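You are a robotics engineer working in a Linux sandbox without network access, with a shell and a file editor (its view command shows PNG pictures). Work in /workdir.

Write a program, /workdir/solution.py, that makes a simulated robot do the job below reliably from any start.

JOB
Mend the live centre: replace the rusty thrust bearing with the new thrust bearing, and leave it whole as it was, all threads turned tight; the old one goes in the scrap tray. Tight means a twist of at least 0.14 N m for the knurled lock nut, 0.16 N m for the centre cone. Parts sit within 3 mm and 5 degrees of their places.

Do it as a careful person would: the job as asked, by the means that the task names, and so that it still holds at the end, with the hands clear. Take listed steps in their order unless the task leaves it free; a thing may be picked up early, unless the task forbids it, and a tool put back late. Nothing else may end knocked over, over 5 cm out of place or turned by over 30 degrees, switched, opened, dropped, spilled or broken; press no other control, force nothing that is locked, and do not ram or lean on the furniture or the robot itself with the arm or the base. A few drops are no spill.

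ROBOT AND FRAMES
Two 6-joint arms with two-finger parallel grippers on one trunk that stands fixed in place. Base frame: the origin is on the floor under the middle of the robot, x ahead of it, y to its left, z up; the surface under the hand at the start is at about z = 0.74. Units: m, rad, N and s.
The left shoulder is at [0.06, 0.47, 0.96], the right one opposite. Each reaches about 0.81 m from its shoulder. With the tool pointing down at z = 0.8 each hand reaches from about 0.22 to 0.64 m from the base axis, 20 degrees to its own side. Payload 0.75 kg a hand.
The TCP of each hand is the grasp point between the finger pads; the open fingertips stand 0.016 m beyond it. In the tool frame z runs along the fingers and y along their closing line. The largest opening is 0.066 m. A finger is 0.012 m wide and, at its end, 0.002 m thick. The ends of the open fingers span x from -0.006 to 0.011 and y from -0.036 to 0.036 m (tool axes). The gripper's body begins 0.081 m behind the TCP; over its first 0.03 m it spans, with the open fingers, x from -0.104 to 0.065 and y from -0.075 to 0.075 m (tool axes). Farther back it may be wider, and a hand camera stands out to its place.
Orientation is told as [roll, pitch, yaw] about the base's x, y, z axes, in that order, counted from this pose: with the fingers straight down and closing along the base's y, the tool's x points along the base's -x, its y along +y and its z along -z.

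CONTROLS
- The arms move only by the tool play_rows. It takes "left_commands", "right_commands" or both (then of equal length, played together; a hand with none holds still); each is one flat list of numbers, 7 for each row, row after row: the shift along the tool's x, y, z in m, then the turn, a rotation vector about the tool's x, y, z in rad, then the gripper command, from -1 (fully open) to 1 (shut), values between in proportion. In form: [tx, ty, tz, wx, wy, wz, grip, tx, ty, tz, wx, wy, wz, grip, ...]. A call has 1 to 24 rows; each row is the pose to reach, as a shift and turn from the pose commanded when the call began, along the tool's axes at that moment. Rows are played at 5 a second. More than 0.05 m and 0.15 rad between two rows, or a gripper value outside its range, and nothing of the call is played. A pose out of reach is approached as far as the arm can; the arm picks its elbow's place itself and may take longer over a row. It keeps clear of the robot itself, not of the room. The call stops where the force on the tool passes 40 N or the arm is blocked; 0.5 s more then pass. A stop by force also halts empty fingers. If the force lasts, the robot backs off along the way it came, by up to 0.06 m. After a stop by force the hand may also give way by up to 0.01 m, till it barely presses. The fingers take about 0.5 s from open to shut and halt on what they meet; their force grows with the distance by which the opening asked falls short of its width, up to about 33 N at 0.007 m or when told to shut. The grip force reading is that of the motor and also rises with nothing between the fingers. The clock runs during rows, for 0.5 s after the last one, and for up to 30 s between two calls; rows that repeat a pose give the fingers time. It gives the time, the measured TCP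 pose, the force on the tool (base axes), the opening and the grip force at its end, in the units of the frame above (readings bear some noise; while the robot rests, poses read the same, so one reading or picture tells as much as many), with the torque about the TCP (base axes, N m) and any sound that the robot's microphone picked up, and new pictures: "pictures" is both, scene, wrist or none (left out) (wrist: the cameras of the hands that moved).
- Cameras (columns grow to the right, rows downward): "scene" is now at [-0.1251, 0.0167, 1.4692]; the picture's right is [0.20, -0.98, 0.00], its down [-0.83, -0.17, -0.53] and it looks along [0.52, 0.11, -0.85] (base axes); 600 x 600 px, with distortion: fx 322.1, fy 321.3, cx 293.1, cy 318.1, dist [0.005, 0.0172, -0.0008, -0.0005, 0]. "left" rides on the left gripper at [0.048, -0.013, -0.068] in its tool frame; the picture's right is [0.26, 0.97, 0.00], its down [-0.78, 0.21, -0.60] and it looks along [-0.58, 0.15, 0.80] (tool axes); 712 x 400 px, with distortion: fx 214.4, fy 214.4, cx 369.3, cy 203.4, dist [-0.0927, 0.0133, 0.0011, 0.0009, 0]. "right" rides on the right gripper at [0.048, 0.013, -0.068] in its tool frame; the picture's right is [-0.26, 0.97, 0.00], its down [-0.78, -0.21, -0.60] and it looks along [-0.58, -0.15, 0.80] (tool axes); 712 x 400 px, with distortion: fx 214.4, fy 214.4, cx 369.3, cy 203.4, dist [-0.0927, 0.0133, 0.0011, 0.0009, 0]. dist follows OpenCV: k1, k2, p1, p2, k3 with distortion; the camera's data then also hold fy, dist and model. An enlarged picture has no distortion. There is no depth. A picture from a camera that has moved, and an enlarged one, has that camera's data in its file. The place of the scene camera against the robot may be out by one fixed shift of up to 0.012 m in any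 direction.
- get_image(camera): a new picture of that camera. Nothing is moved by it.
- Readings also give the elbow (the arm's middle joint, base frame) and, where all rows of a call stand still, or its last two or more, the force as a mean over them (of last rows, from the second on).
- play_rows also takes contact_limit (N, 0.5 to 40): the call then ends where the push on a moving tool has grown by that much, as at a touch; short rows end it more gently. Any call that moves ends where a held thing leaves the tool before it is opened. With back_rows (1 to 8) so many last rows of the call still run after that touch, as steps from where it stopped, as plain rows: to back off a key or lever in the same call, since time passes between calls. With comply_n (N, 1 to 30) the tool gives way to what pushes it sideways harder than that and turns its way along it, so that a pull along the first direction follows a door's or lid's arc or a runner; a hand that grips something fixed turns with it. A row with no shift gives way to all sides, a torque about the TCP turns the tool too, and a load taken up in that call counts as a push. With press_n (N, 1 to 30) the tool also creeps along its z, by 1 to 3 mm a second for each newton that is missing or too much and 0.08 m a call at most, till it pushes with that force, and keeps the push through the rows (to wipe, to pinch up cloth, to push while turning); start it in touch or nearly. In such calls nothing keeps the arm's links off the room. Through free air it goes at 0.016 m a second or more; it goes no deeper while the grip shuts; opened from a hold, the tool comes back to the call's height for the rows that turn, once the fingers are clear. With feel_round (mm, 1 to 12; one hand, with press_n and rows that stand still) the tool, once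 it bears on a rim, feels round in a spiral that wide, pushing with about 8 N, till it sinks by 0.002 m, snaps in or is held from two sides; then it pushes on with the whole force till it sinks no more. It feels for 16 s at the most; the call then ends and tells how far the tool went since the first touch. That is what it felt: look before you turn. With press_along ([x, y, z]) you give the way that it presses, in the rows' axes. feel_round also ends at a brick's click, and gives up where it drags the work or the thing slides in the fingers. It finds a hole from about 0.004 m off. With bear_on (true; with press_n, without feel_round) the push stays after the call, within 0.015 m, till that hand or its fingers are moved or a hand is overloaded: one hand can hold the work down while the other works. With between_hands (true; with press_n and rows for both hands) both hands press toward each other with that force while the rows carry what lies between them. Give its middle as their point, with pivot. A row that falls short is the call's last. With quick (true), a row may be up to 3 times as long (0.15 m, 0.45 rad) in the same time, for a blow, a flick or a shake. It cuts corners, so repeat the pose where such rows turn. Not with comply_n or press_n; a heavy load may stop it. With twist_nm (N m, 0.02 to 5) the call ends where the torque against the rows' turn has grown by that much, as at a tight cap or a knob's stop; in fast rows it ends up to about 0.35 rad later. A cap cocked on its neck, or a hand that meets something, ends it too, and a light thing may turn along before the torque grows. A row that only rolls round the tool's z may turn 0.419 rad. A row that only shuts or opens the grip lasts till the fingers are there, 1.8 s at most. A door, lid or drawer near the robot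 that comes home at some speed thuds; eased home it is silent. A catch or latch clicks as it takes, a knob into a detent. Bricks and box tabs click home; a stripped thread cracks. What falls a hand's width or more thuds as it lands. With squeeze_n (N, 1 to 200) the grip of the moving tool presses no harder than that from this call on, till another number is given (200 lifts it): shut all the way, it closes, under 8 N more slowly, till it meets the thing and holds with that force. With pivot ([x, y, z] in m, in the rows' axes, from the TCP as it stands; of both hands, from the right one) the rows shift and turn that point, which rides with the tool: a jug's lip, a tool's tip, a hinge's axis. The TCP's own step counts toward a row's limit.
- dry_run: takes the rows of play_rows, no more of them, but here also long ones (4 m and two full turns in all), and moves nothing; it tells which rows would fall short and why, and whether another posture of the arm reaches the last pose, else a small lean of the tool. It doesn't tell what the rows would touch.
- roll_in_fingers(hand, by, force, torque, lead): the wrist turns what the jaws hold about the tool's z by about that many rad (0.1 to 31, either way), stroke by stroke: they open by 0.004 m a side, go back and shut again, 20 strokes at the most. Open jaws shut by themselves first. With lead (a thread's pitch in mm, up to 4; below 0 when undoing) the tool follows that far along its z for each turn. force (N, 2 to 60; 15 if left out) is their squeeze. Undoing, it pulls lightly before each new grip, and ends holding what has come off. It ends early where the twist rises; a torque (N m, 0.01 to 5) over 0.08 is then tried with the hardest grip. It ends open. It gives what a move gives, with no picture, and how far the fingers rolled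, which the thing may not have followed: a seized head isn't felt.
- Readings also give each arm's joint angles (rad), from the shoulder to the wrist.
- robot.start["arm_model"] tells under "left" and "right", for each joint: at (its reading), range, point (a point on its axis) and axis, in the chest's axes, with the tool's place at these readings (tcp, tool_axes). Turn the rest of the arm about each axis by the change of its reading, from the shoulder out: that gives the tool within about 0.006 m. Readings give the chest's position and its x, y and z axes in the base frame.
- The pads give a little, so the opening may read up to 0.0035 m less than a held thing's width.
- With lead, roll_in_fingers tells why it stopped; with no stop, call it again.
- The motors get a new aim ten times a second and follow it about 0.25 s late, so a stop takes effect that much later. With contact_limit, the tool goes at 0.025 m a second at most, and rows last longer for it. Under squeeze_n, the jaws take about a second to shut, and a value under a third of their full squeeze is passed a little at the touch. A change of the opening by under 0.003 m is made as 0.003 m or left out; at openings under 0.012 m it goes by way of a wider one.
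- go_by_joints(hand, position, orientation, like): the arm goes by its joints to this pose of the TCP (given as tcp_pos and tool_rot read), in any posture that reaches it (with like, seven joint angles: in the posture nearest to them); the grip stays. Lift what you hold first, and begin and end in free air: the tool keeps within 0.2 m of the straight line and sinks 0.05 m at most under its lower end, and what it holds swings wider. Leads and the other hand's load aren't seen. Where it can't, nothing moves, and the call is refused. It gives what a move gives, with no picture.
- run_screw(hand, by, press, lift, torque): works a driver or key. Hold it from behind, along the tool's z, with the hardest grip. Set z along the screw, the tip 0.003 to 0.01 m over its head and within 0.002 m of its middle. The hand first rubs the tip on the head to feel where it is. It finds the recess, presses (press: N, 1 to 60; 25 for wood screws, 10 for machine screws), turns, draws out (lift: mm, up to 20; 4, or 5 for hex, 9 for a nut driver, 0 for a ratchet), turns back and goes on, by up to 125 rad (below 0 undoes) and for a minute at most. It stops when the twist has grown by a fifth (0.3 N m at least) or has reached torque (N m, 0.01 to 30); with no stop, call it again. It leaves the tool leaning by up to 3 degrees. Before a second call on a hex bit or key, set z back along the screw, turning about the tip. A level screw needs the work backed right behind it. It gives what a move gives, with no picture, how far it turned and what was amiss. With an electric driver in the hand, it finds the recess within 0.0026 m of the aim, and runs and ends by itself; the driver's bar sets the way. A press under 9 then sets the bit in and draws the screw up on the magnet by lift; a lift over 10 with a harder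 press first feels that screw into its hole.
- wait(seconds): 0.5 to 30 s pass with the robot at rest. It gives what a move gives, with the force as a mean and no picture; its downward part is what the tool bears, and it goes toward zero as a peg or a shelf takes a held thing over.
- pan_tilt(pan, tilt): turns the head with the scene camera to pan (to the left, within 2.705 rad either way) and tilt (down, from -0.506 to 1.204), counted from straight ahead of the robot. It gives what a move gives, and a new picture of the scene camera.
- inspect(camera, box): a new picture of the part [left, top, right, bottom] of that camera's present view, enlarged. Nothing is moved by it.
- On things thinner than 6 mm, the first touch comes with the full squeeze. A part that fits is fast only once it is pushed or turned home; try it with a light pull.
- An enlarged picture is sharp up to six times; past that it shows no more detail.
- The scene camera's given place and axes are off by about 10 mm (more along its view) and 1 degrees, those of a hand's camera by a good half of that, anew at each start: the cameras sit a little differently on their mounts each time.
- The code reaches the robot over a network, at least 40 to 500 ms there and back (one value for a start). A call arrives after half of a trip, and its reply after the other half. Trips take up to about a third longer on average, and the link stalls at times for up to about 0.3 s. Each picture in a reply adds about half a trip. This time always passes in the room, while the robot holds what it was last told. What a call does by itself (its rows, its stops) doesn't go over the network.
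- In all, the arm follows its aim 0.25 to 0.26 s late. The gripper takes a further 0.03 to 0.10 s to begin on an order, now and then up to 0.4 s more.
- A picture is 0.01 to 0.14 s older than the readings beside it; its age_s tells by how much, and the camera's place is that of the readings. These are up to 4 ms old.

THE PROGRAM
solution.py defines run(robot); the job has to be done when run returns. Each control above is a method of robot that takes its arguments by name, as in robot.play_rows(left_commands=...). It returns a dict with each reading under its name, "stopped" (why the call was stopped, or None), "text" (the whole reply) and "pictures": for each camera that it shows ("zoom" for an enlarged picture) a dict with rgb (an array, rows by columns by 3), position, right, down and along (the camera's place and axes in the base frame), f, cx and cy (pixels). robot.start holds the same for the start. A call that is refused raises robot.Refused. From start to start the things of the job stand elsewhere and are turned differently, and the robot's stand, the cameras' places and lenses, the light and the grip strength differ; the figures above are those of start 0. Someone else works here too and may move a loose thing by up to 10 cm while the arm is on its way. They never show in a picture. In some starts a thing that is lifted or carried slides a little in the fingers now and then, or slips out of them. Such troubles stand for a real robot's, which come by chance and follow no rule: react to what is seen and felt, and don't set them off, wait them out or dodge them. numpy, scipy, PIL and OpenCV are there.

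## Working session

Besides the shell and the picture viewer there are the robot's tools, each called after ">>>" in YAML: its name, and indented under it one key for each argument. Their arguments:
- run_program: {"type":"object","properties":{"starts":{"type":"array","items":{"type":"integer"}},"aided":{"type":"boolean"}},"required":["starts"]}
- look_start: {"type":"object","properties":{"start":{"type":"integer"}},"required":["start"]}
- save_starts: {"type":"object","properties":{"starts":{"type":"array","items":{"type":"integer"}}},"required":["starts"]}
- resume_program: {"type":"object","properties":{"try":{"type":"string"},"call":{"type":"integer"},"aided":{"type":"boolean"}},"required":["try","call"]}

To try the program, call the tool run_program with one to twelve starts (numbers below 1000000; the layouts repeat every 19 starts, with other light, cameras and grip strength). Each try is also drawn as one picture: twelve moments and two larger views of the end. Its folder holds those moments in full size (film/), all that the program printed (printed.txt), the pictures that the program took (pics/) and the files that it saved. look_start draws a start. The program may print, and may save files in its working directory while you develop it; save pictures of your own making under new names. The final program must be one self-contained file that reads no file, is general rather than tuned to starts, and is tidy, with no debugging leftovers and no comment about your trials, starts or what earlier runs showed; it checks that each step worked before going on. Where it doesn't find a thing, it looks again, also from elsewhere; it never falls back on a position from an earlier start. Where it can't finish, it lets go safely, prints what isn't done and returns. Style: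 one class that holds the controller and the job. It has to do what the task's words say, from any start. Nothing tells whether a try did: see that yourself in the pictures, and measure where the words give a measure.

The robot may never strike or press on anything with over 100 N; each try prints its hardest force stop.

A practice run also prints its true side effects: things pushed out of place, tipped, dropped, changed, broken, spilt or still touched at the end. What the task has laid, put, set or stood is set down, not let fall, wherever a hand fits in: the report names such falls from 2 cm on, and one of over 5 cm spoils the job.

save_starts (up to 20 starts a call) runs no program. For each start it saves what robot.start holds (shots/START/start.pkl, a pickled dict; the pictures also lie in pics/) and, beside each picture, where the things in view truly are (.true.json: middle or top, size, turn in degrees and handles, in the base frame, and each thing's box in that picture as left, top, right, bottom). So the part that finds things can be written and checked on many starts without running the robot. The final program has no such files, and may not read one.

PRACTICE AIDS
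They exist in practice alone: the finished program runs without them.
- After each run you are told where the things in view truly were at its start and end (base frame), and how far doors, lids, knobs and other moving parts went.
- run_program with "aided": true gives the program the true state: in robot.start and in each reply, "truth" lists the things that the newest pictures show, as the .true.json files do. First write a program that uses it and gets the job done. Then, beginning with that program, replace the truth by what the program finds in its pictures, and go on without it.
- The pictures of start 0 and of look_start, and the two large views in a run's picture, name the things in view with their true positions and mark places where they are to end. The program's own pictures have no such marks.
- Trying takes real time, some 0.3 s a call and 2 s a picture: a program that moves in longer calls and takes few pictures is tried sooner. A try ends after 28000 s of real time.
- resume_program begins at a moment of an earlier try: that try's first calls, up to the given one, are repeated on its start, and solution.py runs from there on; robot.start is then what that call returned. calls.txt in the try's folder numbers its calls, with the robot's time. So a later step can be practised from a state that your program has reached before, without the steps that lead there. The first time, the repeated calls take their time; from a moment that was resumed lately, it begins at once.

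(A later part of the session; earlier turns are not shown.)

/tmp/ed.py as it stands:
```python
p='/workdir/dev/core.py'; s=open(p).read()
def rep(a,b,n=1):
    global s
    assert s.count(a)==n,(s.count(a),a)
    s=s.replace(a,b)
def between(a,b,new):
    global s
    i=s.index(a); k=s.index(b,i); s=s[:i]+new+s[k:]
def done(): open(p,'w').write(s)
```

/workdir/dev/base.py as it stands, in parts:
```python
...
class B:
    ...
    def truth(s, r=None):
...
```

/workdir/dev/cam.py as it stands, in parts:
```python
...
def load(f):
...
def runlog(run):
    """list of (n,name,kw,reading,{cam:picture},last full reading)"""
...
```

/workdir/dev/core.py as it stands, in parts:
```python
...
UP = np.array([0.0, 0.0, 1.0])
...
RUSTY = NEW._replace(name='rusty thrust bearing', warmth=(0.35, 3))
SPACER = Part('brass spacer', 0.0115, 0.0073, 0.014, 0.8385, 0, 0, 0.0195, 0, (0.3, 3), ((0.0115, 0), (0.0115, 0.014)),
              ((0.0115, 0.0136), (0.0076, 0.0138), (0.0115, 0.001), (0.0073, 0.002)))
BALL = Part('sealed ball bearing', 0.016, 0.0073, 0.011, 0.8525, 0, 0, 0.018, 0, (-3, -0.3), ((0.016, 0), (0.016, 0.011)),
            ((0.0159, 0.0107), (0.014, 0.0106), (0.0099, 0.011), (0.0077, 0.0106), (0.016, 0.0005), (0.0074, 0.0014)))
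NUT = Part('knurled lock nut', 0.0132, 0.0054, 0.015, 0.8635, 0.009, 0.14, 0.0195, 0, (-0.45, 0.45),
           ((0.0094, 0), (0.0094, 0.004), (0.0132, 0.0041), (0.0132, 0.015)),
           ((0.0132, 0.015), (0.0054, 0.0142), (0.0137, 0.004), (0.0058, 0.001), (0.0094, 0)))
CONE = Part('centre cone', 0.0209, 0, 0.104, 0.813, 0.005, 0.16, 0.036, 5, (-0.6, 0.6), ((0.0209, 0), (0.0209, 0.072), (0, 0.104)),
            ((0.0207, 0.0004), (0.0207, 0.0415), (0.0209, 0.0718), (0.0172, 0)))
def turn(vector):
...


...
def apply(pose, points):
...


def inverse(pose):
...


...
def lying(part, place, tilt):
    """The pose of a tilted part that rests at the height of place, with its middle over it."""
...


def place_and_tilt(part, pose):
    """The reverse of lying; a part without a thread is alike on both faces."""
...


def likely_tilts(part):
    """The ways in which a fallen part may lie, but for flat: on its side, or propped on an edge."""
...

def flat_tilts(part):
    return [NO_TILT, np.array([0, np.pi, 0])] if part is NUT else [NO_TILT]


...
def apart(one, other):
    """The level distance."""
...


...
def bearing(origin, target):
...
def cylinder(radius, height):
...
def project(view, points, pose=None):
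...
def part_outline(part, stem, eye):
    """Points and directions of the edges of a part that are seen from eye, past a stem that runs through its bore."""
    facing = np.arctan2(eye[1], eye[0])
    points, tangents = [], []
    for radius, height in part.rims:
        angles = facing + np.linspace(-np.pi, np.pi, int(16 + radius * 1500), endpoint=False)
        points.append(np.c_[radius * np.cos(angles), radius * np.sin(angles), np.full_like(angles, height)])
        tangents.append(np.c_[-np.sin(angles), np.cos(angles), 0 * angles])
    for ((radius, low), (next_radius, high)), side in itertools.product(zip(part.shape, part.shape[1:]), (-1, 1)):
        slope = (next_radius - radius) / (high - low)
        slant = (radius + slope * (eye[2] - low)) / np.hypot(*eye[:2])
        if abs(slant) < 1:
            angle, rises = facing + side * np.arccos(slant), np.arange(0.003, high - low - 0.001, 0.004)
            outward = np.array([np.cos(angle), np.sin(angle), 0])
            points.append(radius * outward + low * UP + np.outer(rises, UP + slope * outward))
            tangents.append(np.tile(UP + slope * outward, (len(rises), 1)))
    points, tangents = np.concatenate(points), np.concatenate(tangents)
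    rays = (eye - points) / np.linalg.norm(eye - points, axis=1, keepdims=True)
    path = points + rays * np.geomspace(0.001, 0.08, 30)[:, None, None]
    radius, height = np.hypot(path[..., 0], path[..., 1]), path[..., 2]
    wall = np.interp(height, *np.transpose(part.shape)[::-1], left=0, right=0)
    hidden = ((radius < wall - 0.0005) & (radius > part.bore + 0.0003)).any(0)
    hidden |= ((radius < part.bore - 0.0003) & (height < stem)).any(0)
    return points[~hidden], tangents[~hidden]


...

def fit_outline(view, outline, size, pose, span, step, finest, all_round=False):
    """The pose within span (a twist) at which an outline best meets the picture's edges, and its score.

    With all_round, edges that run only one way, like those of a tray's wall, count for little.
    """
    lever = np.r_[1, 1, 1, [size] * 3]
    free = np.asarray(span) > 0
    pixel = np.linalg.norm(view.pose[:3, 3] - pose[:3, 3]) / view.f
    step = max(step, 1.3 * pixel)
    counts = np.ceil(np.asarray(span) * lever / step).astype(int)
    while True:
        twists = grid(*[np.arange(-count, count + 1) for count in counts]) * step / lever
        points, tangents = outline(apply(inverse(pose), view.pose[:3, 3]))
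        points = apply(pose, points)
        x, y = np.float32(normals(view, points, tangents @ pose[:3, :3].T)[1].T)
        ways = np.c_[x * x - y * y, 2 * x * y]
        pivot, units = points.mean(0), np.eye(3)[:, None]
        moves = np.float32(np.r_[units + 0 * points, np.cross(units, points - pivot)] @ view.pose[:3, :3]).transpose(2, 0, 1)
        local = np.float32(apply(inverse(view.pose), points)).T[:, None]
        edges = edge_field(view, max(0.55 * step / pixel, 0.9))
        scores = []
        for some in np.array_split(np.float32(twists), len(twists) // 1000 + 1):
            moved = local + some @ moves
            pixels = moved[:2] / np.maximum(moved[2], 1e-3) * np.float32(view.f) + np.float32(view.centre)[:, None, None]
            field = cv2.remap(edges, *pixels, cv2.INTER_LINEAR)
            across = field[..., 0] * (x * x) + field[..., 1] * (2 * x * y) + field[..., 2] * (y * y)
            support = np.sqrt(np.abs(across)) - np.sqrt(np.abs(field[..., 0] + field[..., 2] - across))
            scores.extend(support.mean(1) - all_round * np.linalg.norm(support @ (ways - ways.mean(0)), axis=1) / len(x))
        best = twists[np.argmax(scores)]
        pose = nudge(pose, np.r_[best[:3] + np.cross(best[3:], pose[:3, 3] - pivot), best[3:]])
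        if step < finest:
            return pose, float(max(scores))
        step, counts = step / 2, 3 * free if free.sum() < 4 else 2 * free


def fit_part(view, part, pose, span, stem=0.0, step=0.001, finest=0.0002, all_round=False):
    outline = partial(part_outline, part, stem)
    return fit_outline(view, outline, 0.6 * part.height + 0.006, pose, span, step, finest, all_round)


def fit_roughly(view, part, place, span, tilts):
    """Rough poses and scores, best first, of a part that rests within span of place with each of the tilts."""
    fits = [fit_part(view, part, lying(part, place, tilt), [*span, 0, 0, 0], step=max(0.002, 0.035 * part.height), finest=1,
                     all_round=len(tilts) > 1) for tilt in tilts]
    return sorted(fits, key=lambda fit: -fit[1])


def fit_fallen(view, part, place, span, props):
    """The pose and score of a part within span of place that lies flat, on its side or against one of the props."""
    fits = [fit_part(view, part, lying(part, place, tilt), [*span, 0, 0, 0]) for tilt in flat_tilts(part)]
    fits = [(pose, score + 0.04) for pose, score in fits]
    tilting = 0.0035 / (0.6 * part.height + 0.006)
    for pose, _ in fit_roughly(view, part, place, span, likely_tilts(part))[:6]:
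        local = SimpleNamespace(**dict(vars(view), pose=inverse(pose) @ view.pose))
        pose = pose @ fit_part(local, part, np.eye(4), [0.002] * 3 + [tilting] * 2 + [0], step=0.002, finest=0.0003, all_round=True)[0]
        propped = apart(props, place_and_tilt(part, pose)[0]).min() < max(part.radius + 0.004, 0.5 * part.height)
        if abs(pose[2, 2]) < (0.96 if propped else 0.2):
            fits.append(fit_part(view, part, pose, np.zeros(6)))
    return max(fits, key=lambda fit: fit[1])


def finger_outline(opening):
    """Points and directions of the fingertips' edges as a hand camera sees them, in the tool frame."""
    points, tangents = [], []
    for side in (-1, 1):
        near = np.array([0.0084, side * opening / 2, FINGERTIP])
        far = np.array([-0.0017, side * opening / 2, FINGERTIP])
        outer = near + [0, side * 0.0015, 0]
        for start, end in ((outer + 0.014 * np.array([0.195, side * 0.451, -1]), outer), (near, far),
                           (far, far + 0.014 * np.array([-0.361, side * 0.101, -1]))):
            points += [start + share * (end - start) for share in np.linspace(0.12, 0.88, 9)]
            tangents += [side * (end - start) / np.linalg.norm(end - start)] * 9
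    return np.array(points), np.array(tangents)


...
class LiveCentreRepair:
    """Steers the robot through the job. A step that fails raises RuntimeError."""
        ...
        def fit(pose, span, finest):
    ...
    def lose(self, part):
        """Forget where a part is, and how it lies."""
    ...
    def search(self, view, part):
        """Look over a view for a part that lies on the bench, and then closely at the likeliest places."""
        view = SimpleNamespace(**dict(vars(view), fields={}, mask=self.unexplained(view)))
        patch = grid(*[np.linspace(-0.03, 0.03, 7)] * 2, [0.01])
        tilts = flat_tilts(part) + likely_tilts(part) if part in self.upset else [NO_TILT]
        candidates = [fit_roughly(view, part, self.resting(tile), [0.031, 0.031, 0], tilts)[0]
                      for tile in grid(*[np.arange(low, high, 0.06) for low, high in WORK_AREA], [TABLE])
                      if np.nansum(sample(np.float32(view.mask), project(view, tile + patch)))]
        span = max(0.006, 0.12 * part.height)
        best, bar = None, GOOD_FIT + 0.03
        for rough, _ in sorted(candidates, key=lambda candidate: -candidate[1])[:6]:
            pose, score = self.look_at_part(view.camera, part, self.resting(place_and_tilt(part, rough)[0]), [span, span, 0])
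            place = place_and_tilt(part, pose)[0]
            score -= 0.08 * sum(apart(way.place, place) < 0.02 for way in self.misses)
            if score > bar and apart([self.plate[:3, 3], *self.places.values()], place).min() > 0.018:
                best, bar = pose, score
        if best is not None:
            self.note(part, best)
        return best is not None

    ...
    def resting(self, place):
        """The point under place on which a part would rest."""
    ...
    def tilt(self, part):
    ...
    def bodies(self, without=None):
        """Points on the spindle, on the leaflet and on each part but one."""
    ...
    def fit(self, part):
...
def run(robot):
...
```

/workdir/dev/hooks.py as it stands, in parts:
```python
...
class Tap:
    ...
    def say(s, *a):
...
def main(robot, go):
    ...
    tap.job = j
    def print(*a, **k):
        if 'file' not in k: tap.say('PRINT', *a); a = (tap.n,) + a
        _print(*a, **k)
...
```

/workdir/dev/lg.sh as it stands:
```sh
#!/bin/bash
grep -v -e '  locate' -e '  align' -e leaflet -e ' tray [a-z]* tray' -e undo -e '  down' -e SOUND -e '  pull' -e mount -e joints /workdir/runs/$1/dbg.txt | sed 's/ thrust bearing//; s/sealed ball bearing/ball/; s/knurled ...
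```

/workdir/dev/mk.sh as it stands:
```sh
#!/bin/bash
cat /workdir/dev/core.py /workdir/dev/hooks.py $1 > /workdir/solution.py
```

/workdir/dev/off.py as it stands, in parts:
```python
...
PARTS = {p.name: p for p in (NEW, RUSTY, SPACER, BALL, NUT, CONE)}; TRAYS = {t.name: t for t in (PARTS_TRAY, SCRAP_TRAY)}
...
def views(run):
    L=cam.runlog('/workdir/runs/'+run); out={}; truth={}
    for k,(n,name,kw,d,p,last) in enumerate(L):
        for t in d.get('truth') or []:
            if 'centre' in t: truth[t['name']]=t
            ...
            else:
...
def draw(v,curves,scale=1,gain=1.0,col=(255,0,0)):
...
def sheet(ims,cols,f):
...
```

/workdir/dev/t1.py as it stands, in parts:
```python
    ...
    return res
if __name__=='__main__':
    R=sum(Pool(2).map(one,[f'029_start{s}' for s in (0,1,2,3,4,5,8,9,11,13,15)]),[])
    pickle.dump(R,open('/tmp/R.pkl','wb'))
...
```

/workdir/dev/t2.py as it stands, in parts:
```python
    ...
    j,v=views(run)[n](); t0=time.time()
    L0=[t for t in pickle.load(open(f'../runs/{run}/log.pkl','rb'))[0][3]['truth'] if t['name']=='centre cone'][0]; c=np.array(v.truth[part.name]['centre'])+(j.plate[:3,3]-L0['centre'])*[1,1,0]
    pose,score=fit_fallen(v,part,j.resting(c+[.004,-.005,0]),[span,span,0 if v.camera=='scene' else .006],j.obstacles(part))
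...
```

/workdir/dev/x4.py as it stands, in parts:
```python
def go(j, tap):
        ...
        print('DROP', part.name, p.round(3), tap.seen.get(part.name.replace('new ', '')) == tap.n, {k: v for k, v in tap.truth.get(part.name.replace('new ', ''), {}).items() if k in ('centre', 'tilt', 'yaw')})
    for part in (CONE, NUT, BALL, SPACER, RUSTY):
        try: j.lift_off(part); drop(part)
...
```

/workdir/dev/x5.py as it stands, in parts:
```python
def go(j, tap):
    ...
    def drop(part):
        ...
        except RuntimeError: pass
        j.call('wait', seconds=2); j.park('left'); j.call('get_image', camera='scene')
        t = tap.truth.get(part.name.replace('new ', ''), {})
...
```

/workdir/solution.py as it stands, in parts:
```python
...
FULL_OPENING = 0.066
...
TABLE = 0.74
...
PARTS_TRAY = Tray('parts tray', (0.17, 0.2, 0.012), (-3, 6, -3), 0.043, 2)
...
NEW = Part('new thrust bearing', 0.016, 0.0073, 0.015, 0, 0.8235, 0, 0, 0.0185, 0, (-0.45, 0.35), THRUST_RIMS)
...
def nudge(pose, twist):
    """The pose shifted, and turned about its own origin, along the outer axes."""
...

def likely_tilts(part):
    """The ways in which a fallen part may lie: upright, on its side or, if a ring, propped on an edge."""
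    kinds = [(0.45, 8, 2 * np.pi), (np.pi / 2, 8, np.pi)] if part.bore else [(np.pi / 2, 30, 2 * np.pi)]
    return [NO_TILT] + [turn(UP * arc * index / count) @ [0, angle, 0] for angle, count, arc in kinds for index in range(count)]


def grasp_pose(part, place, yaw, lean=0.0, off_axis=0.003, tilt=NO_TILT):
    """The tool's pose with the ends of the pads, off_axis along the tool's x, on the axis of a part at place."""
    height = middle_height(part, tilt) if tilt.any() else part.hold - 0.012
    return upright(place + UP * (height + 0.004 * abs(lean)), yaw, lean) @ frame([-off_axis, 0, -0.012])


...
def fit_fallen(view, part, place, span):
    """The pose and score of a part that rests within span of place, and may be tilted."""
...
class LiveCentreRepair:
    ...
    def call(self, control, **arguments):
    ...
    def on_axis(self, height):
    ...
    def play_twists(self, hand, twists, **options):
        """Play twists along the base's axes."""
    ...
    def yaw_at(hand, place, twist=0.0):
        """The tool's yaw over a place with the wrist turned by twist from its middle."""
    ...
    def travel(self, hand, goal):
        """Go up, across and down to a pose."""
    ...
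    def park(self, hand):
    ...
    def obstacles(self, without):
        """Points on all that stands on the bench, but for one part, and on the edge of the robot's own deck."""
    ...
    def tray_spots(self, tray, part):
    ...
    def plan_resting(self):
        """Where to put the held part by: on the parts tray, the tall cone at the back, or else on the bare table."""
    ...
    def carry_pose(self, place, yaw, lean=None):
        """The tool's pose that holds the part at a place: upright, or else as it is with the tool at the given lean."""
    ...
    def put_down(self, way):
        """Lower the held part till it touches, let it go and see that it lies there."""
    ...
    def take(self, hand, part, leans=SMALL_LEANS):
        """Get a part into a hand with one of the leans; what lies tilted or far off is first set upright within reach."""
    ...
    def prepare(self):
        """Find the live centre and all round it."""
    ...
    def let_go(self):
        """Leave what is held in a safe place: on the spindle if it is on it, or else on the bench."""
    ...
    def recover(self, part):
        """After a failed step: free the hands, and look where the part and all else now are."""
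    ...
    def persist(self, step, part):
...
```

View /tmp/a.png

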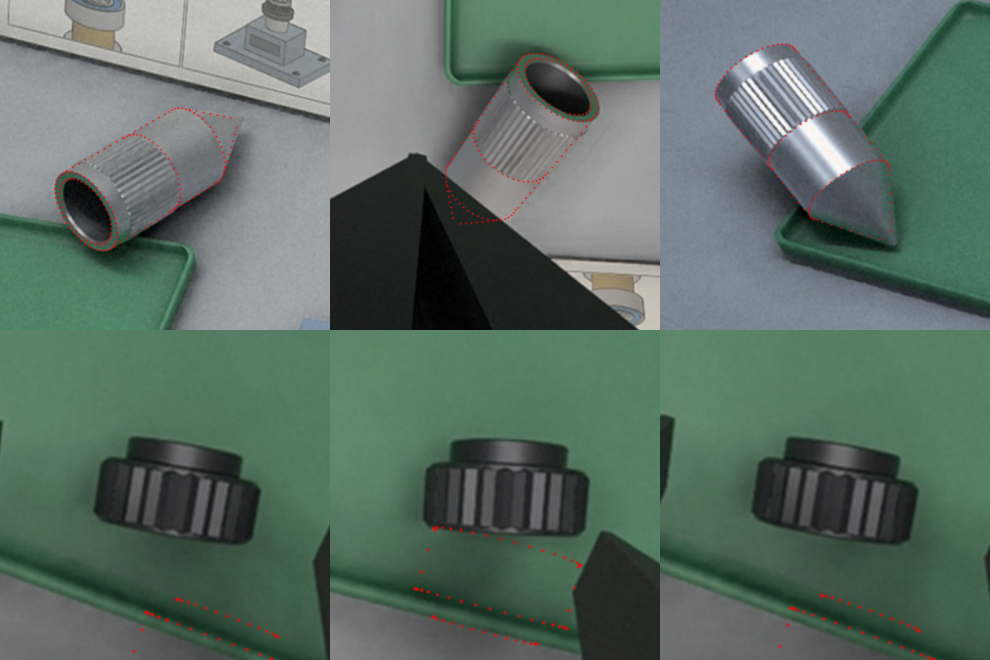

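```bash
cd /workdir/dev; cat > /tmp/e3.py <<'E'
exec(open('/tmp/ed.py').read())
rep('''        ways = np.c_[x * x - y * y, 2 * x * y]
''','''        u, v = np.linalg.svd(np.c_[x, y], full_matrices=False)[0].T
''')
rep('''            scores.extend(support.mean(1) - all_round * np.linalg.norm(support @ (ways - ways.mean(0)), axis=1) / len(x))
''','''            weakest = (support @ (u * u + v * v) - np.hypot(support @ (u * u - v * v), support @ (2 * u * v))) / 2
            scores.extend((1 - all_round) * support.mean(1) + all_round * weakest)
''')
rep('''    With all_round, edges that run only one way, like those of a tray's wall, count for little.
''','''    all_round is the share of the score that goes by the least supported direction, so that a tray's wall counts for little.
''')
rep("finest, all_round=False):","finest, all_round=0.0):")
rep("finest=0.0002, all_round=False):","finest=0.0002, all_round=0.0):")
rep("all_round=len(tilts) > 1)","all_round=0.7)")
rep("np.arange(0.003, high - low - 0.001, 0.004)","np.arange(0.002, high - low - 0.001, min(0.004, part.height / 7))")
between("    fits = [fit_part(view, part, lying(part, place, tilt), [*span, 0, 0, 0]) for tilt in flat_tilts(part)]","def finger_outline(",'''    fit = partial(fit_part, part=part, all_round=0.4)
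    fits = [fit(view, pose=lying(part, place, tilt), span=[*span, 0, 0, 0]) for tilt in flat_tilts(part)]
    fits = [(pose, score + 0.04) for pose, score in fits]
    tilting = 0.0035 / (0.6 * part.height + 0.006)
    for pose, _ in fit_roughly(view, part, place, span, likely_tilts(part))[:6]:
        local = SimpleNamespace(**dict(vars(view), pose=inverse(pose) @ view.pose))
        change, score = fit(local, pose=np.eye(4), span=[0.002] * 3 + [tilting] * 2 + [0], step=0.002, finest=0.0003)
        pose = pose @ change
        propped = apart(props, place_and_tilt(part, pose)[0]).min() < max(part.radius + 0.004, 0.5 * part.height)
        if abs(pose[2, 2]) < (0.96 if propped else 0.2):
            fits.append((pose, score))
    return max(fits, key=lambda found: found[1])


''')
done()
E
python3 /tmp/e3.py; python3 t2.py; cat > t5.py <<'E'
from off import *
import time,io,contextlib
from multiprocessing import Pool
def one(run):
    cv2.setNumThreads(1)
    V=views(run); ks=sorted(V); res=[]
    L=cam.runlog('/workdir/runs/'+run)
    last=max(n for n,name,*_ in L if name=='get_image')
    big=[k for k in ks if k>last and V[k]()[1].f<700]; big=[k for k in big if V[k]()[1].camera=='scene'][:1]+[k for k in big if V[k]()[1].camera=='left' and V[k]()[1].f<260][0:3:2]
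    first=[V[k]()[1] for k in ks if k<50 and V[k]()[1].camera=='scene' and V[k]()[1].f<700][-1]
    for k in big[:1]:
        j,v=V[k](); T=V[ks[-1]]()[1].truth; j.first_view=first; j.dbg=lambda *a,**k:0
        L0=[t for t in L[0][3]['truth'] if t['name']=='centre cone'][0]; off=(j.plate[:3,3]-L0['centre'])*[1,1,0]
        j.look=lambda *a,**k: v
        for part in (CONE,NUT,BALL,SPACER,RUSTY):
            c=np.array(T[part.name]['centre'])+off
            if c[2]<0.7 or c[2]>0.8: continue
            j.places={p:j.resting(np.array(T[p.name.replace('new ','')]['centre'])+off) for p in PARTS.values() if p is not part}; j.tilts={}; j.upset={part}
            if part is not CONE:
                j.places.pop(CONE); cc=np.array(T[CONE.name]['centre'])+off; b=j.bodies
                j.bodies=lambda without=None,cc=cc: LiveCentreRepair.bodies(j,without)+[cc+cylinder(.045,.001)]
            else: j.__dict__.pop('bodies',0)
            sc=[]; la=LiveCentreRepair.look_at_part
            def lap(*a):
                r=la(j,*a); sc.append((round(r[1],2),apart(place_and_tilt(part,r[0])[0],c)<.01)); return r
            j.look_at_part=lap
            t0=time.time(); ok=j.search(v,part)
            res.append('%s %-8s true %3d x %.2f | %s %3.0f err %2.0f true %.2f false %.2f  %.0fs'%(run[9:].ljust(2),part.name[:8],T[part.name]['tilt'],c[0],int(ok),np.degrees(np.linalg.norm(j.tilt(part))),1e3*apart(j.places[part],c) if ok else 0,max([s for s,t in sc if t],default=0),max([s for s,t in sc if not t],default=0),time.time()-t0))
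    return res
if __name__=='__main__':
    for r in sorted(sum(Pool(2).map(one,[f'029_start{s}' for s in (0,1,2,3,4,5,8,9,11,13,15)]),[]),key=lambda r:r[3:11]): print(r)
E
python3 t5.py
```

```text
030_start5 93 0.41 104.0 103 [0.  0.2 1. ] 1.0
030_start5 104 0.33 105.0 103 [ 1.1  3.1 -4.4] 1.5
030_start1 92 0.37 113.0 115 [3.  2.  1.4] 1.1
030_start5 255 0.19 0.0 90 [ 3.   2.2 -3. ] 1.5
030_start5 261 0.17 0.0 90 [ 4.5 -3.  -2.5] 1.7
030_start5 286 0.21 0.0 90 [  2.6   1.4 -15.1] 1.1
0  brass sp true   0 x 0.34 | 1   0 err  2 true 0.45 false 0.28  7s
1  brass sp true  90 x 0.40 | 1  85 err  0 true 0.49 false 0.34  5s
2  brass sp true   0 x 0.46 | 1   0 err  1 true 0.49 false 0.00  5s
4  brass sp true   0 x 0.48 | 1   0 err  1 true 0.52 false 0.00  4s
5  brass sp true  90 x 0.35 | 1  79 err  2 true 0.52 false 0.00  5s
8  brass sp true   0 x 0.39 | 0   0 err  0 true 0.00 false 0.37  5s
9  brass sp true   0 x 0.28 | 1   0 err  2 true 0.50 false 0.00  4s
11 brass sp true 180 x 0.42 | 1   0 err  1 true 0.45 false 0.19  4s
13 brass sp true  90 x 0.33 | 0   0 err  0 true 0.20 false 0.00  3s
15 brass sp true   0 x 0.35 | 1   0 err  1 true 0.50 false 0.32  4s
0  centre c true  97 x 0.36 | 1  96 err 10 true 0.44 false 0.46  29s
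1  centre c true 109 x 0.54 | 1 111 err  9 true 0.39 false 0.00  29s
2  centre c true  90 x 0.51 | 1  85 err  6 true 0.36 false 0.26  20s
3  centre c true   0 x 0.52 | 0   0 err  0 true 0.34 false 0.21  19s
5  centre c true  90 x 0.39 | 1  89 err  8 true 0.38 false 0.26  22s
8  centre c true  90 x 0.39 | 0   0 err  0 true 0.27 false 0.24  20s
9  centre c true  90 x 0.34 | 0   0 err  0 true 0.21 false 0.29  22s
11 centre c true  90 x 0.49 | 1  89 err  4 true 0.35 false 0.31  18s
13 centre c true  90 x 0.37 | 1  88 err  5 true 0.36 false 0.24  18s
15 centre c true  90 x 0.19 | 0   0 err  0 true 0.00 false 0.28  14s
0  knurled  true   0 x 0.47 | 1   0 err  3 true 0.53 false 0.28  9s
1  knurled  true  90 x 0.53 | 1 133 err  7 true 0.32 false 0.21  9s
3  knurled  true   0 x 0.51 | 1   0 err  3 true 0.63 false 0.33  6s
4  knurled  true  90 x 0.48 | 1  83 err  7 true 0.37 false 0.21  5s
5  knurled  true   0 x 0.31 | 1   0 err  2 true 0.63 false 0.25  5s
8  knurled  true   0 x 0.38 | 0   0 err  0 true 0.47 false 0.20  7s
9  knurled  true   0 x 0.33 | 1   0 err  1 true 0.53 false 0.22  6s
11 knurled  true   0 x 0.53 | 1   0 err  2 true 0.49 false 0.17  6s
13 knurled  true   0 x 0.29 | 1   0 err  2 true 0.52 false 0.28  5s
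15 knurled  true   0 x 0.39 | 1   0 err  4 true 0.62 false 0.16  5s
0  rusty th true 180 x 0.37 | 1   0 err  1 true 0.58 false 0.22  7s
1  rusty th true   0 x 0.38 | 1   0 err  1 true 0.45 false 0.38  6s
2  rusty th true  90 x 0.37 | 1  90 err  4 true 0.65 false 0.00  5s
3  rusty th true   0 x 0.38 | 1   0 err  1 true 0.59 false 0.17  5s
5  rusty th true   0 x 0.30 | 1   0 err  1 true 0.52 false 0.30  5s
8  rusty th true   0 x 0.39 | 1   0 err  2 true 0.61 false 0.00  5s
9  rusty th true  90 x 0.29 | 1  46 err  2 true 0.48 false 0.00  4s
11 rusty th true 180 x 0.49 | 1   0 err  2 true 0.56 false 0.00  4s
13 rusty th true   0 x 0.32 | 1   0 err  4 true 0.53 false 0.00  4s
15 rusty th true 180 x 0.27 | 1   0 err  4 true 0.57 false 0.34  4s
0  sealed b true   0 x 0.44 | 1   0 err  2 true 0.42 false 0.23  11s
1  sealed b true   0 x 0.45 | 1   0 err  2 true 0.45 false 0.32  9s
2  sealed b true   0 x 0.38 | 1   0 err  1 true 0.43 false 0.54  8s
3  sealed b true 180 x 0.51 | 1   0 err  3 true 0.45 false 0.49  7s
4  sealed b true   0 x 0.51 | 1   0 err  1 true 0.45 false 0.33  5s
5  sealed b true  90 x 0.23 | 1  88 err  1 true 0.45 false 0.21  7s
8  sealed b true   0 x 0.47 | 1   0 err  1 true 0.42 false 0.49  9s
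9  sealed b true 180 x 0.34 | 1   0 err  3 true 0.34 false 0.26  8s
11 sealed b true  36 x 0.51 | 0   0 err  0 true 0.29 false 0.25  6s
13 sealed b true  22 x 0.31 | 1  29 err  1 true 0.32 false 0.30  7s
15 sealed b true  35 x 0.43 | 0   0 err  0 true 0.23 false 0.51  5s
```

```bash
cd /workdir/dev; cat > t2.py <<'E'
from off import *
import time
ims=[]
for run,n,part,span in (('030_start5',255,NUT,.02),('030_start5',261,NUT,.02),('030_start5',286,NUT,.02)):
    j,v=views(run)[n](); t0=time.time()
    L0=[t for t in pickle.load(open(f'../runs/{run}/log.pkl','rb'))[0][3]['truth'] if t['name']=='centre cone'][0]; c=np.array(v.truth[part.name]['centre'])+(j.plate[:3,3]-L0['centre'])*[1,1,0]
    R=fit_roughly(v,part,j.resting(c+[.004,-.005,0]),[span,span,.006],likely_tilts(part))
    print([(round(s,2),int(1e3*apart(apply(p,UP*.0075),c)),int(np.degrees(np.arccos(p[2,2]))),int(np.degrees(bearing((0,0),p[:3,2])))) for p,s in R[:8]])
    for yaw in (0.1,0.1+np.pi):
      pose=lying(part,j.resting(c),turn(UP*yaw)@[0,np.pi/2,0])
      pose,score=fit_part(v,part,pose,[.006,.006,.006,0,0,.3],step=.002,all_round=0.4)
      print(run,n,round(score,2),np.degrees(np.arccos(pose[2,2])).round(),v.truth[part.name]['tilt'],((apply(pose,UP*part.height/2)-c)*1e3).round(1),round(time.time()-t0,1))
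      pts,_=part_outline(part,0,apply(inverse(pose),v.pose[:3,3])); im=draw(v,[apply(pose,pts)],gain=1.2,scale=2)
      q=(project(v,c[None])[0]*2).astype(int); r=int(v.f*2*(part.height*.6+.012)/np.linalg.norm(c-v.pose[:3,3]))
      ims.append(cv2.resize(cv2.getRectSubPix(im,(2*r,2*r),tuple(map(float,q))),(260,260),interpolation=cv2.INTER_AREA))
sheet(ims,6,'/tmp/a.png')
E
python3 t2.py
```

```text
[(0.21, 3, 154, -135), (0.21, 2, 154, 0), (0.19, 3, 154, 135), (0.19, 1, 154, 180), (0.18, 3, 25, -90), (0.18, 3, 154, 44), (0.18, 4, 154, -90), (0.17, 28, 90, 0)]
030_start5 255 0.35 90.0 90 [-2.3  3.8 -4.4] 0.8
030_start5 255 0.26 90.0 90 [ 1.9  4.3 -4.3] 0.9
[(0.21, 14, 90, 180), (0.19, 7, 25, 90), (0.18, 1, 154, 180), (0.17, 11, 25, -90), (0.17, 9, 90, -80), (0.17, 2, 154, 135), (0.16, 9, 89, -100), (0.16, 5, 154, -90)]
030_start5 261 0.36 90.0 90 [-2.   3.1 -3.6] 1.0
030_start5 261 0.26 90.0 90 [ 2.   4.2 -4.1] 1.0
[(0.21, 3, 154, -135), (0.21, 2, 154, 0), (0.2, 1, 154, 180), (0.2, 3, 154, 44), (0.2, 2, 25, -90), (0.19, 3, 154, -90), (0.18, 2, 154, 135), (0.18, 9, 25, 135)]
030_start5 286 0.41 90.0 90 [-1.6  0.7 -0.1] 0.9
030_start5 286 0.28 90.0 90 [ 2.   3.8 -3.6] 0.9
```

View /tmp/a.png

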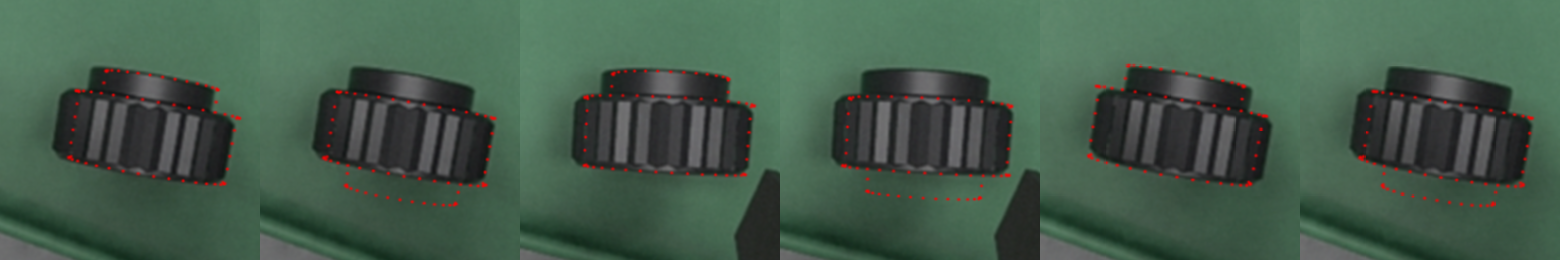

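```bash
cd /workdir/dev; cat > /tmp/e3.py <<'E'
exec(open('/tmp/ed.py').read())
rep("((0.0094, 0), (0.0094, 0.004), (0.0132, 0.0041), (0.0132, 0.015))","((0.0099, 0), (0.0099, 0.004), (0.014, 0.0041), (0.014, 0.015))")
rep("(0.0058, 0.001), (0.0094, 0))","(0.0058, 0.001), (0.0097, 0))")
between("def likely_tilts(","def flat_tilts(",'''def likely_tilts(part):
    """The ways in which a fallen part may lie on its side or propped on an edge: a list of tilts for each slope."""
    if part is CONE:
        kinds = [(slope, range(0, 360, 12)) for slope in (1.35, np.pi / 2, 1.8, 2.0)]
    else:
        kinds = [(slope, range(0, 360, 45)) for slope in (0.5, 2.6 if part.thread else 0.9)]
        kinds.append((np.pi / 2, range(0, 360 if part.thread else 180, 15)))
    return [[turn(UP * np.radians(way)) @ [0, slope, 0] for way in ways] for slope, ways in kinds]


''')
rep("    for pose, _ in fit_roughly(view, part, place, span, likely_tilts(part))[:6]:","    for pose, _ in (found for tilts in likely_tilts(part) for found in fit_roughly(view, part, place, span, tilts)[:3]):")
rep("flat_tilts(part) + likely_tilts(part) if","sum(likely_tilts(part), flat_tilts(part)) if")
done()
E
python3 /tmp/e3.py; cat > t2.py <<'E'
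from off import *
import time
for run,n,part,span in (('030_start5',93,CONE,.012),('030_start5',104,CONE,.012),('030_start1',92,CONE,.02),('030_start5',255,NUT,.02),('030_start5',261,NUT,.02),('030_start5',286,NUT,.02),('031_start48',335,NEW,.02),('031_start48',376,NEW,.02)):
    j,v=views(run)[n](); t0=time.time(); T=v.truth[part.name.replace('new ','')]
    L0=[t for t in pickle.load(open(f'../runs/{run}/log.pkl','rb'))[0][3]['truth'] if t['name']=='centre cone'][0]; c=np.array(T['centre'])+(j.plate[:3,3]-L0['centre'])*[1,1,0]
    pose,score=fit_fallen(v,part,j.resting(c+[.004,-.005,0]),[span,span,0 if v.camera=='scene' else .006],j.obstacles(part))
    print(run,n,round(score,2),np.degrees(np.arccos(pose[2,2])).round(),T['tilt'],((apply(pose,UP*part.height/2)-c)*1e3).round(1),round(time.time()-t0,1))
E
python3 t2.py; sed -i 's/^    for part in (CONE, NUT, BALL, SPACER, RUSTY):/    for part in PICK:/' x5.py; cat > x5.py <<'E'
def go(j, tap):
    seed = int(abs(j.state['left_tcp_pos'][0]) * 1e5) + SEED
    rng = np.random.default_rng(seed)
    j.prepare()
    def drop(part):
        spots = j.tray_spots(PARTS_TRAY, part) if part not in (RUSTY, NEW) else [np.array([j.plate[0, 3] - 0.04, -0.02, TABLE])]
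        spot = spots[rng.integers(len(spots))]; share = min(rng.uniform(0.3, 1.3), 1)
        a = j.on_axis(0.895); b = np.r_[spot[:2], 0.895]; p = a + share * (b - a)
        goal = j.carry_pose(p, j.yaw_at('left', p, rng.uniform(-1, 1)))
        j.travel('left', nudge(goal, np.r_[0, 0, 0, rng.normal(0, 0.25, 2), 0]))
        j.held = None; j.lose(part); j.grip['left'] = 1 - 2 * (2 * part.radius + 0.004) / FULL_OPENING
        step = np.r_[(b - a) / np.linalg.norm(b - a) * (0.01 if share < 1 else 0) + UP * (0 if share < 1 else 0.015), 0, 0, 0]
        try: j.play_twists('left', [step * k for k in (1, 2, 3)])
        except RuntimeError: pass
        j.call('wait', seconds=2); j.park('left'); j.call('get_image', camera='scene')
        t = tap.truth.get(part.name.replace('new ', ''), {})
        tap.say('DROP', part.name, t.get('centre'), t.get('tilt'))
        return t['centre'][2] > 0.7
    def regain(part):
        j.take('left', part); j.put_down(j.plan_resting())
    for part in (CONE, NUT, BALL, SPACER, RUSTY):
        try:
            j.persist(j.lift_off, part)
            if drop(part):
                j.recover(part); j.persist(regain, part)
                t = tap.truth[part.name]; tap.say('BACK', part.name, t['centre'], t['tilt'])
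        except RuntimeError as e:
            tap.say('LOST', part.name, e); j.let_go(); j.misses = []
SEED = 2
E
sed -i "s/    def print(\*a, \*\*k):/    def print(*a, **k):\n        if 'QUIET' in globals() and 'file' not in k: return tap.say('PRINT', *a)/" hooks.py; echo "QUIET = 1" >> x5.py; ./mk.sh /workdir/dev/x5.py; python3 -c "import ast;ast.parse(open('/workdir/solution.py').read())"
```

```text
030_start5 93 0.41 104.0 103 [0.  0.2 1. ] 1.5
030_start5 104 0.33 105.0 103 [ 1.1  3.1 -4.4] 1.9
030_start1 92 0.37 113.0 115 [3.  2.  1.4] 1.3
030_start5 255 0.49 93.0 90 [-2.3  1.9 -2.7] 1.6
030_start5 261 0.46 92.0 90 [-2.1  1.8 -2.1] 1.6
030_start5 286 0.5 92.0 90 [-2.1  1.7 -2.4] 1.4
031_start48 335 0.53 0.0 0 [ 2.2 -4.2  3.1] 1.2
031_start48 376 0.51 0.0 0 [ 2.2 -4.4  1.9] 1.4
```

>>> run_program:
  starts: [0,1,2,5,9,13]
  aided: true

```text
start 0: the program ran to its end; ended at 1349 s after 690 calls; force stops 0; side effects: none; picture: runs/032_start0/film.png
truly, at the start (base frame, m): thrust bearing middle [0.309, 0.144, 0.747], turned 104.0 degrees; centre cone middle [0.43, 0.13, 0.865], turned -90.0 degrees; scrap tray top [0.423, -0.107, 0.744], turned 67.0 degrees; scrap tray middle [0.423, -0.107, 0.755], turned 67.0 degrees; green parts tray middle [0.43, 0.355, 0.746], turned -90.0 degrees
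truly, at the end (base frame, m): thrust bearing middle [0.309, 0.144, 0.747], turned 104.0 degrees; brass spacer middle [0.383, 0.412, 0.751], turned -112.0 degrees; sealed ball bearing middle [0.469, 0.297, 0.749], turned -156.0 degrees; knurled lock nut middle [0.383, 0.298, 0.751], turned 126.0 degrees; centre cone middle [0.47, 0.412, 0.796], turned 78.0 degrees; rusty thrust bearing middle [0.303, 0.059, 0.747], turned -127.0 degrees; scrap tray top [0.423, -0.107, 0.744], turned 67.0 degrees; scrap tray middle [0.423, -0.107, 0.755], turned 67.0 degrees; green parts tray middle [0.426, 0.355, 0.746], turned -90.0 degrees; leaflet middle [0.707, 0.121, 0.873], turned -100.0 degrees

start 1: the program ran to its end; ended at 2521 s after 1064 calls; force stops 0; side effects: none; picture: runs/032_start1/film.png
truly, at the start (base frame, m): thrust bearing middle [0.507, 0.067, 0.747], turned 124.0 degrees; centre cone middle [0.43, 0.18, 0.865], turned -90.0 degrees; scrap tray top [0.357, 0.044, 0.744], turned 9.0 degrees; scrap tray middle [0.357, 0.044, 0.755], turned 9.0 degrees
truly, at the end (base frame, m): thrust bearing middle [0.507, 0.067, 0.747], turned 124.0 degrees; brass spacer middle [0.475, 0.347, 0.751], turned 87.0 degrees; sealed ball bearing middle [0.393, 0.46, 0.749], turned 16.0 degrees; knurled lock nut middle [0.391, 0.348, 0.751], turned -15.0 degrees; centre cone middle [0.276, 0.178, 0.761], turned -143.0 degrees; rusty thrust bearing middle [0.473, 0.458, 0.751], turned -8.0 degrees; scrap tray top [0.358, 0.044, 0.744], turned 10.0 degrees; green parts tray middle [0.43, 0.405, 0.746], turned -90.0 degrees; leaflet middle [0.682, 0.191, 0.873], turned -88.0 degrees; scrap tray middle [0.358, 0.044, 0.755], turned 10.0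 degrees

start 2: the program ran to its end; ended at 749 s after 493 calls; force stops 0; side effects: thrust bearing worn was dropped, not set down; picture: runs/032_start2/film.png
truly, at the start (base frame, m): thrust bearing middle [0.536, 0.045, 0.747], turned -177.0 degrees; centre cone middle [0.43, 0.13, 0.865], turned -90.0 degrees; scrap tray top [0.445, -0.087, 0.744], turned -126.0 degrees; scrap tray middle [0.445, -0.087, 0.755], turned -126.0 degrees; green parts tray middle [0.43, 0.355, 0.746], turned -90.0 degrees
truly, at the end (base frame, m): thrust bearing middle [0.536, 0.045, 0.747], turned -177.0 degrees; knurled lock nut middle [0.388, 0.296, 0.751], turned 101.0 degrees; centre cone middle [0.475, 0.41, 0.796], turned 156.0 degrees; rusty thrust bearing middle [0.328, 0.019, 0.747], turned 122.0 degrees; scrap tray top [0.445, -0.087, 0.744], turned -126.0 degrees; scrap tray middle [0.445, -0.087, 0.755], turned -126.0 degrees; green parts tray middle [0.43, 0.354, 0.746], turned -90.0 degrees

start 5: the program ran to its end; ended at 1125 s after 641 calls; force stops 0; side effects: none; picture: runs/032_start5/film.png
truly, at the start (base frame, m): thrust bearing middle [0.267, 0.001, 0.747], turned 56.0 degrees; centre cone middle [0.33, 0.18, 0.865], turned -90.0 degrees; scrap tray top [0.41, -0.09, 0.744], turned -90.0 degrees; scrap tray middle [0.41, -0.09, 0.755], turned -90.0 degrees; green parts tray middle [0.33, 0.405, 0.746], turned -90.0 degrees; leaflet middle [0.603, 0.24, 0.873], turned -97.0 degrees
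truly, at the end (base frame, m): thrust bearing middle [0.267, 0.001, 0.747], turned 56.0 degrees; brass spacer middle [0.284, -0.055, 0.747], turned -82.0 degrees; sealed ball bearing middle [0.373, 0.348, 0.749], turned -58.0 degrees; knurled lock nut middle [0.287, 0.351, 0.751], turned 125.0 degrees; centre cone middle [0.371, 0.461, 0.796], turned -167.0 degrees; rusty thrust bearing middle [0.387, 0.06, 0.747], turned 52.0 degrees; scrap tray top [0.41, -0.09, 0.744], turned -90.0 degrees; scrap tray middle [0.41, -0.09, 0.755], turned -90.0 degrees; leaflet middle [0.643, 0.237, 0.873], turned -105.0 degrees; green parts tray middle [0.328, 0.405, 0.746], turned -90.0 degrees

start 9: the program ran to its end; ended at 816 s after 508 calls; force stops 0; side effects: none; picture: runs/032_start9/film.png
truly, at the start (base frame, m): thrust bearing middle [0.322, -0.042, 0.747], turned 42.0 degrees; centre cone middle [0.33, 0.18, 0.865], turned -90.0 degrees; scrap tray top [0.41, -0.09, 0.744], turned -90.0 degrees; scrap tray middle [0.41, -0.09, 0.755], turned -90.0 degrees; green parts tray middle [0.33, 0.405, 0.746], turned -90.0 degrees
truly, at the end (base frame, m):

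start 13: the program ran to its end; ended at 1886 s after 794 calls; force stops 0; side effects: none; picture: runs/032_start13/film.png
truly, at the start (base frame, m): thrust bearing middle [0.337, 0.014, 0.747], turned 38.0 degrees; centre cone middle [0.33, 0.13, 0.865], turned -90.0 degrees; scrap tray top [0.41, -0.14, 0.744], turned -90.0 degrees; scrap tray middle [0.41, -0.14, 0.755], turned -90.0 degrees; leaflet middle [0.598, 0.162, 0.873], turned -94.0 degrees; green parts tray middle [0.33, 0.355, 0.746], turned -90.0 degrees
truly, at the end (base frame, m): thrust bearing middle [0.337, 0.014, 0.747], turned 38.0 degrees; brass spacer middle [0.268, -0.044, 0.747], turned -14.0 degrees; sealed ball bearing middle [0.369, 0.299, 0.749], turned 169.0 degrees; knurled lock nut middle [0.282, 0.299, 0.751], turned -152.0 degrees; centre cone middle [0.371, 0.411, 0.796], turned -71.0 degrees; rusty thrust bearing middle [0.283, 0.409, 0.751], turned 180.0 degrees; scrap tray top [0.41, -0.14, 0.744], turned -90.0 degrees; green parts tray middle [0.331, 0.355, 0.746], turned -90.0 degrees; leaflet middle [0.598, 0.162, 0.873], turned -94.0 degrees; scrap tray middle [0.41, -0.14, 0.755], turned -90.0 degrees
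```

```bash
cd /workdir; for s in 0 1 2 5 9 13; do echo == $s; dev/lg.sh 032_start$s | grep -E "DROP|BACK|LOST|PRINT|STOPPED|Error" | cut -c1-110 | awk '{k=$0; sub(/^[0-9]+ /,"",k); if(k!=p) print; p=k}' | sed 's/PRINT Trouble: //' | tr '\n' '|' | cut -c1-1100; echo; done
```

```text
== 0
90 DROP cone [0.605, 0.321, 0.761] 90|289 BACK cone [0.47, 0.412, 0.796] 0|365 DROP nut [0.358, 0.296, 0.751] 180|471 the nut is not where it was.|509 BACK nut [0.383, 0.298, 0.751] 0|529 DROP ball [0.486, 0.298, 0.749] 0|567 BACK ball [0.469, 0.297, 0.749] 0|591 DROP spacer [0.38, 0.408, 0.751] 0|628 BACK spacer [0.383, 0.412, 0.751] 0|651 DROP rusty [0.307, -0.031, 0.747] 0|690 BACK rusty [0.303, 0.059, 0.747] 0|

== 1
90 DROP cone [0.326, 0.329, 0.766] 112|149 the cone is not where it was.|383 the cone could not be brought within reach.|512 the cone is not where it was.|670 there is no way to reach the cone.|724 LOST cone the step failed again and again|782 DROP nut [0.514, 0.523, 0.754] 90|846 BACK nut [0.391, 0.348, 0.751] 0|869 DROP ball [0.399, 0.458, 0.749] 0|907 BACK ball [0.392, 0.46, 0.749] 0|930 DROP spacer [0.419, 0.284, 0.747] 180|970 BACK spacer [0.475, 0.347, 0.751] 180|996 DROP rusty [0.396, 0.041, 0.751] 0|1064 BACK rusty [0.473, 0.458, 0.751] 0|

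== 2
82 DROP cone [0.482, 0.363, 0.765] 90|158 BACK cone [0.475, 0.41, 0.796] 0|221 DROP nut [0.737, 0.429, 0.747] 0|304 BACK nut [0.388, 0.296, 0.751] 0|327 DROP ball [0.39, 0.41, 0.749] 0|365 BACK ball [0.472, 0.296, 0.749] 0|388 DROP spacer [0.401, 0.347, 0.751] 0|425 BACK spacer [0.39, 0.411, 0.751] 0|450 DROP rusty [0.242, -0.095, 0.747] 180|493 BACK rusty [0.328, 0.019, 0.747] 180|

== 5
90 DROP cone [0.44, 0.451, 0.761] 90|114 the cone is not where it was.|217 BACK cone [0.371, 0.461, 0.796] 0|280 DROP nut [0.214, 0.599, 0.747] 180|376 BACK nut [0.287, 0.352, 0.751] 180|396 DROP ball [0.262, 0.465, 0.749] 0|409 there is no way to reach the ball.|483 BACK ball [0.373, 0.348, 0.749] 0|505 DROP spacer [0.301, 0.393, 0.751] 0|550 BACK spacer [0.284, -0.055, 0.747] 0|572 DROP rusty [0.303, 0.055, 0.756] 90|641 BACK rusty [0.387, 0.06, 0.747] 0|

== 9
79 DROP cone [0.26, 0.324, 0.771] 83|159 BACK cone [0.377, 0.468, 0.796] 0|214 DROP nut [0.294, 0.453, 0.751] 0|252 BACK nut [0.289, 0.35, 0.751] 0|276 DROP ball [0.375, 0.298, 0.756] 90|354 BACK ball [0.374, 0.348, 0.749] 0|377 DROP spacer [0.291, 0.411, 0.751] 0|414 BACK spacer [0.29, 0.461, 0.751] 0|436 DROP rusty [0.288, -0.029, 0.756] 90|508 BACK rusty [0.304, 0.06, 0.748] 180|

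== 13
96 DROP cone [0.349, 0.432, 0.765] 90|142 the cone is not where it was.|244 there is no way to reach the cone.|304 the cone is not where it was.|483 BACK cone [0.371, 0.411, 0.796] 0|565 DROP nut [0.375, 0.282, 0.751] 0|600 BACK nut [0.284, 0.296, 0.751] 0|624 DROP ball [0.333, 0.283, 0.749] 180|662 BACK ball [0.369, 0.299, 0.749] 180|684 DROP spacer [0.296, 0.35, 0.751] 0|723 BACK spacer [0.269, -0.042, 0.747] 0|750 DROP rusty [0.28, -0.019, 0.747] 0|794 BACK rusty [0.283, 0.409, 0.751] 0|
```

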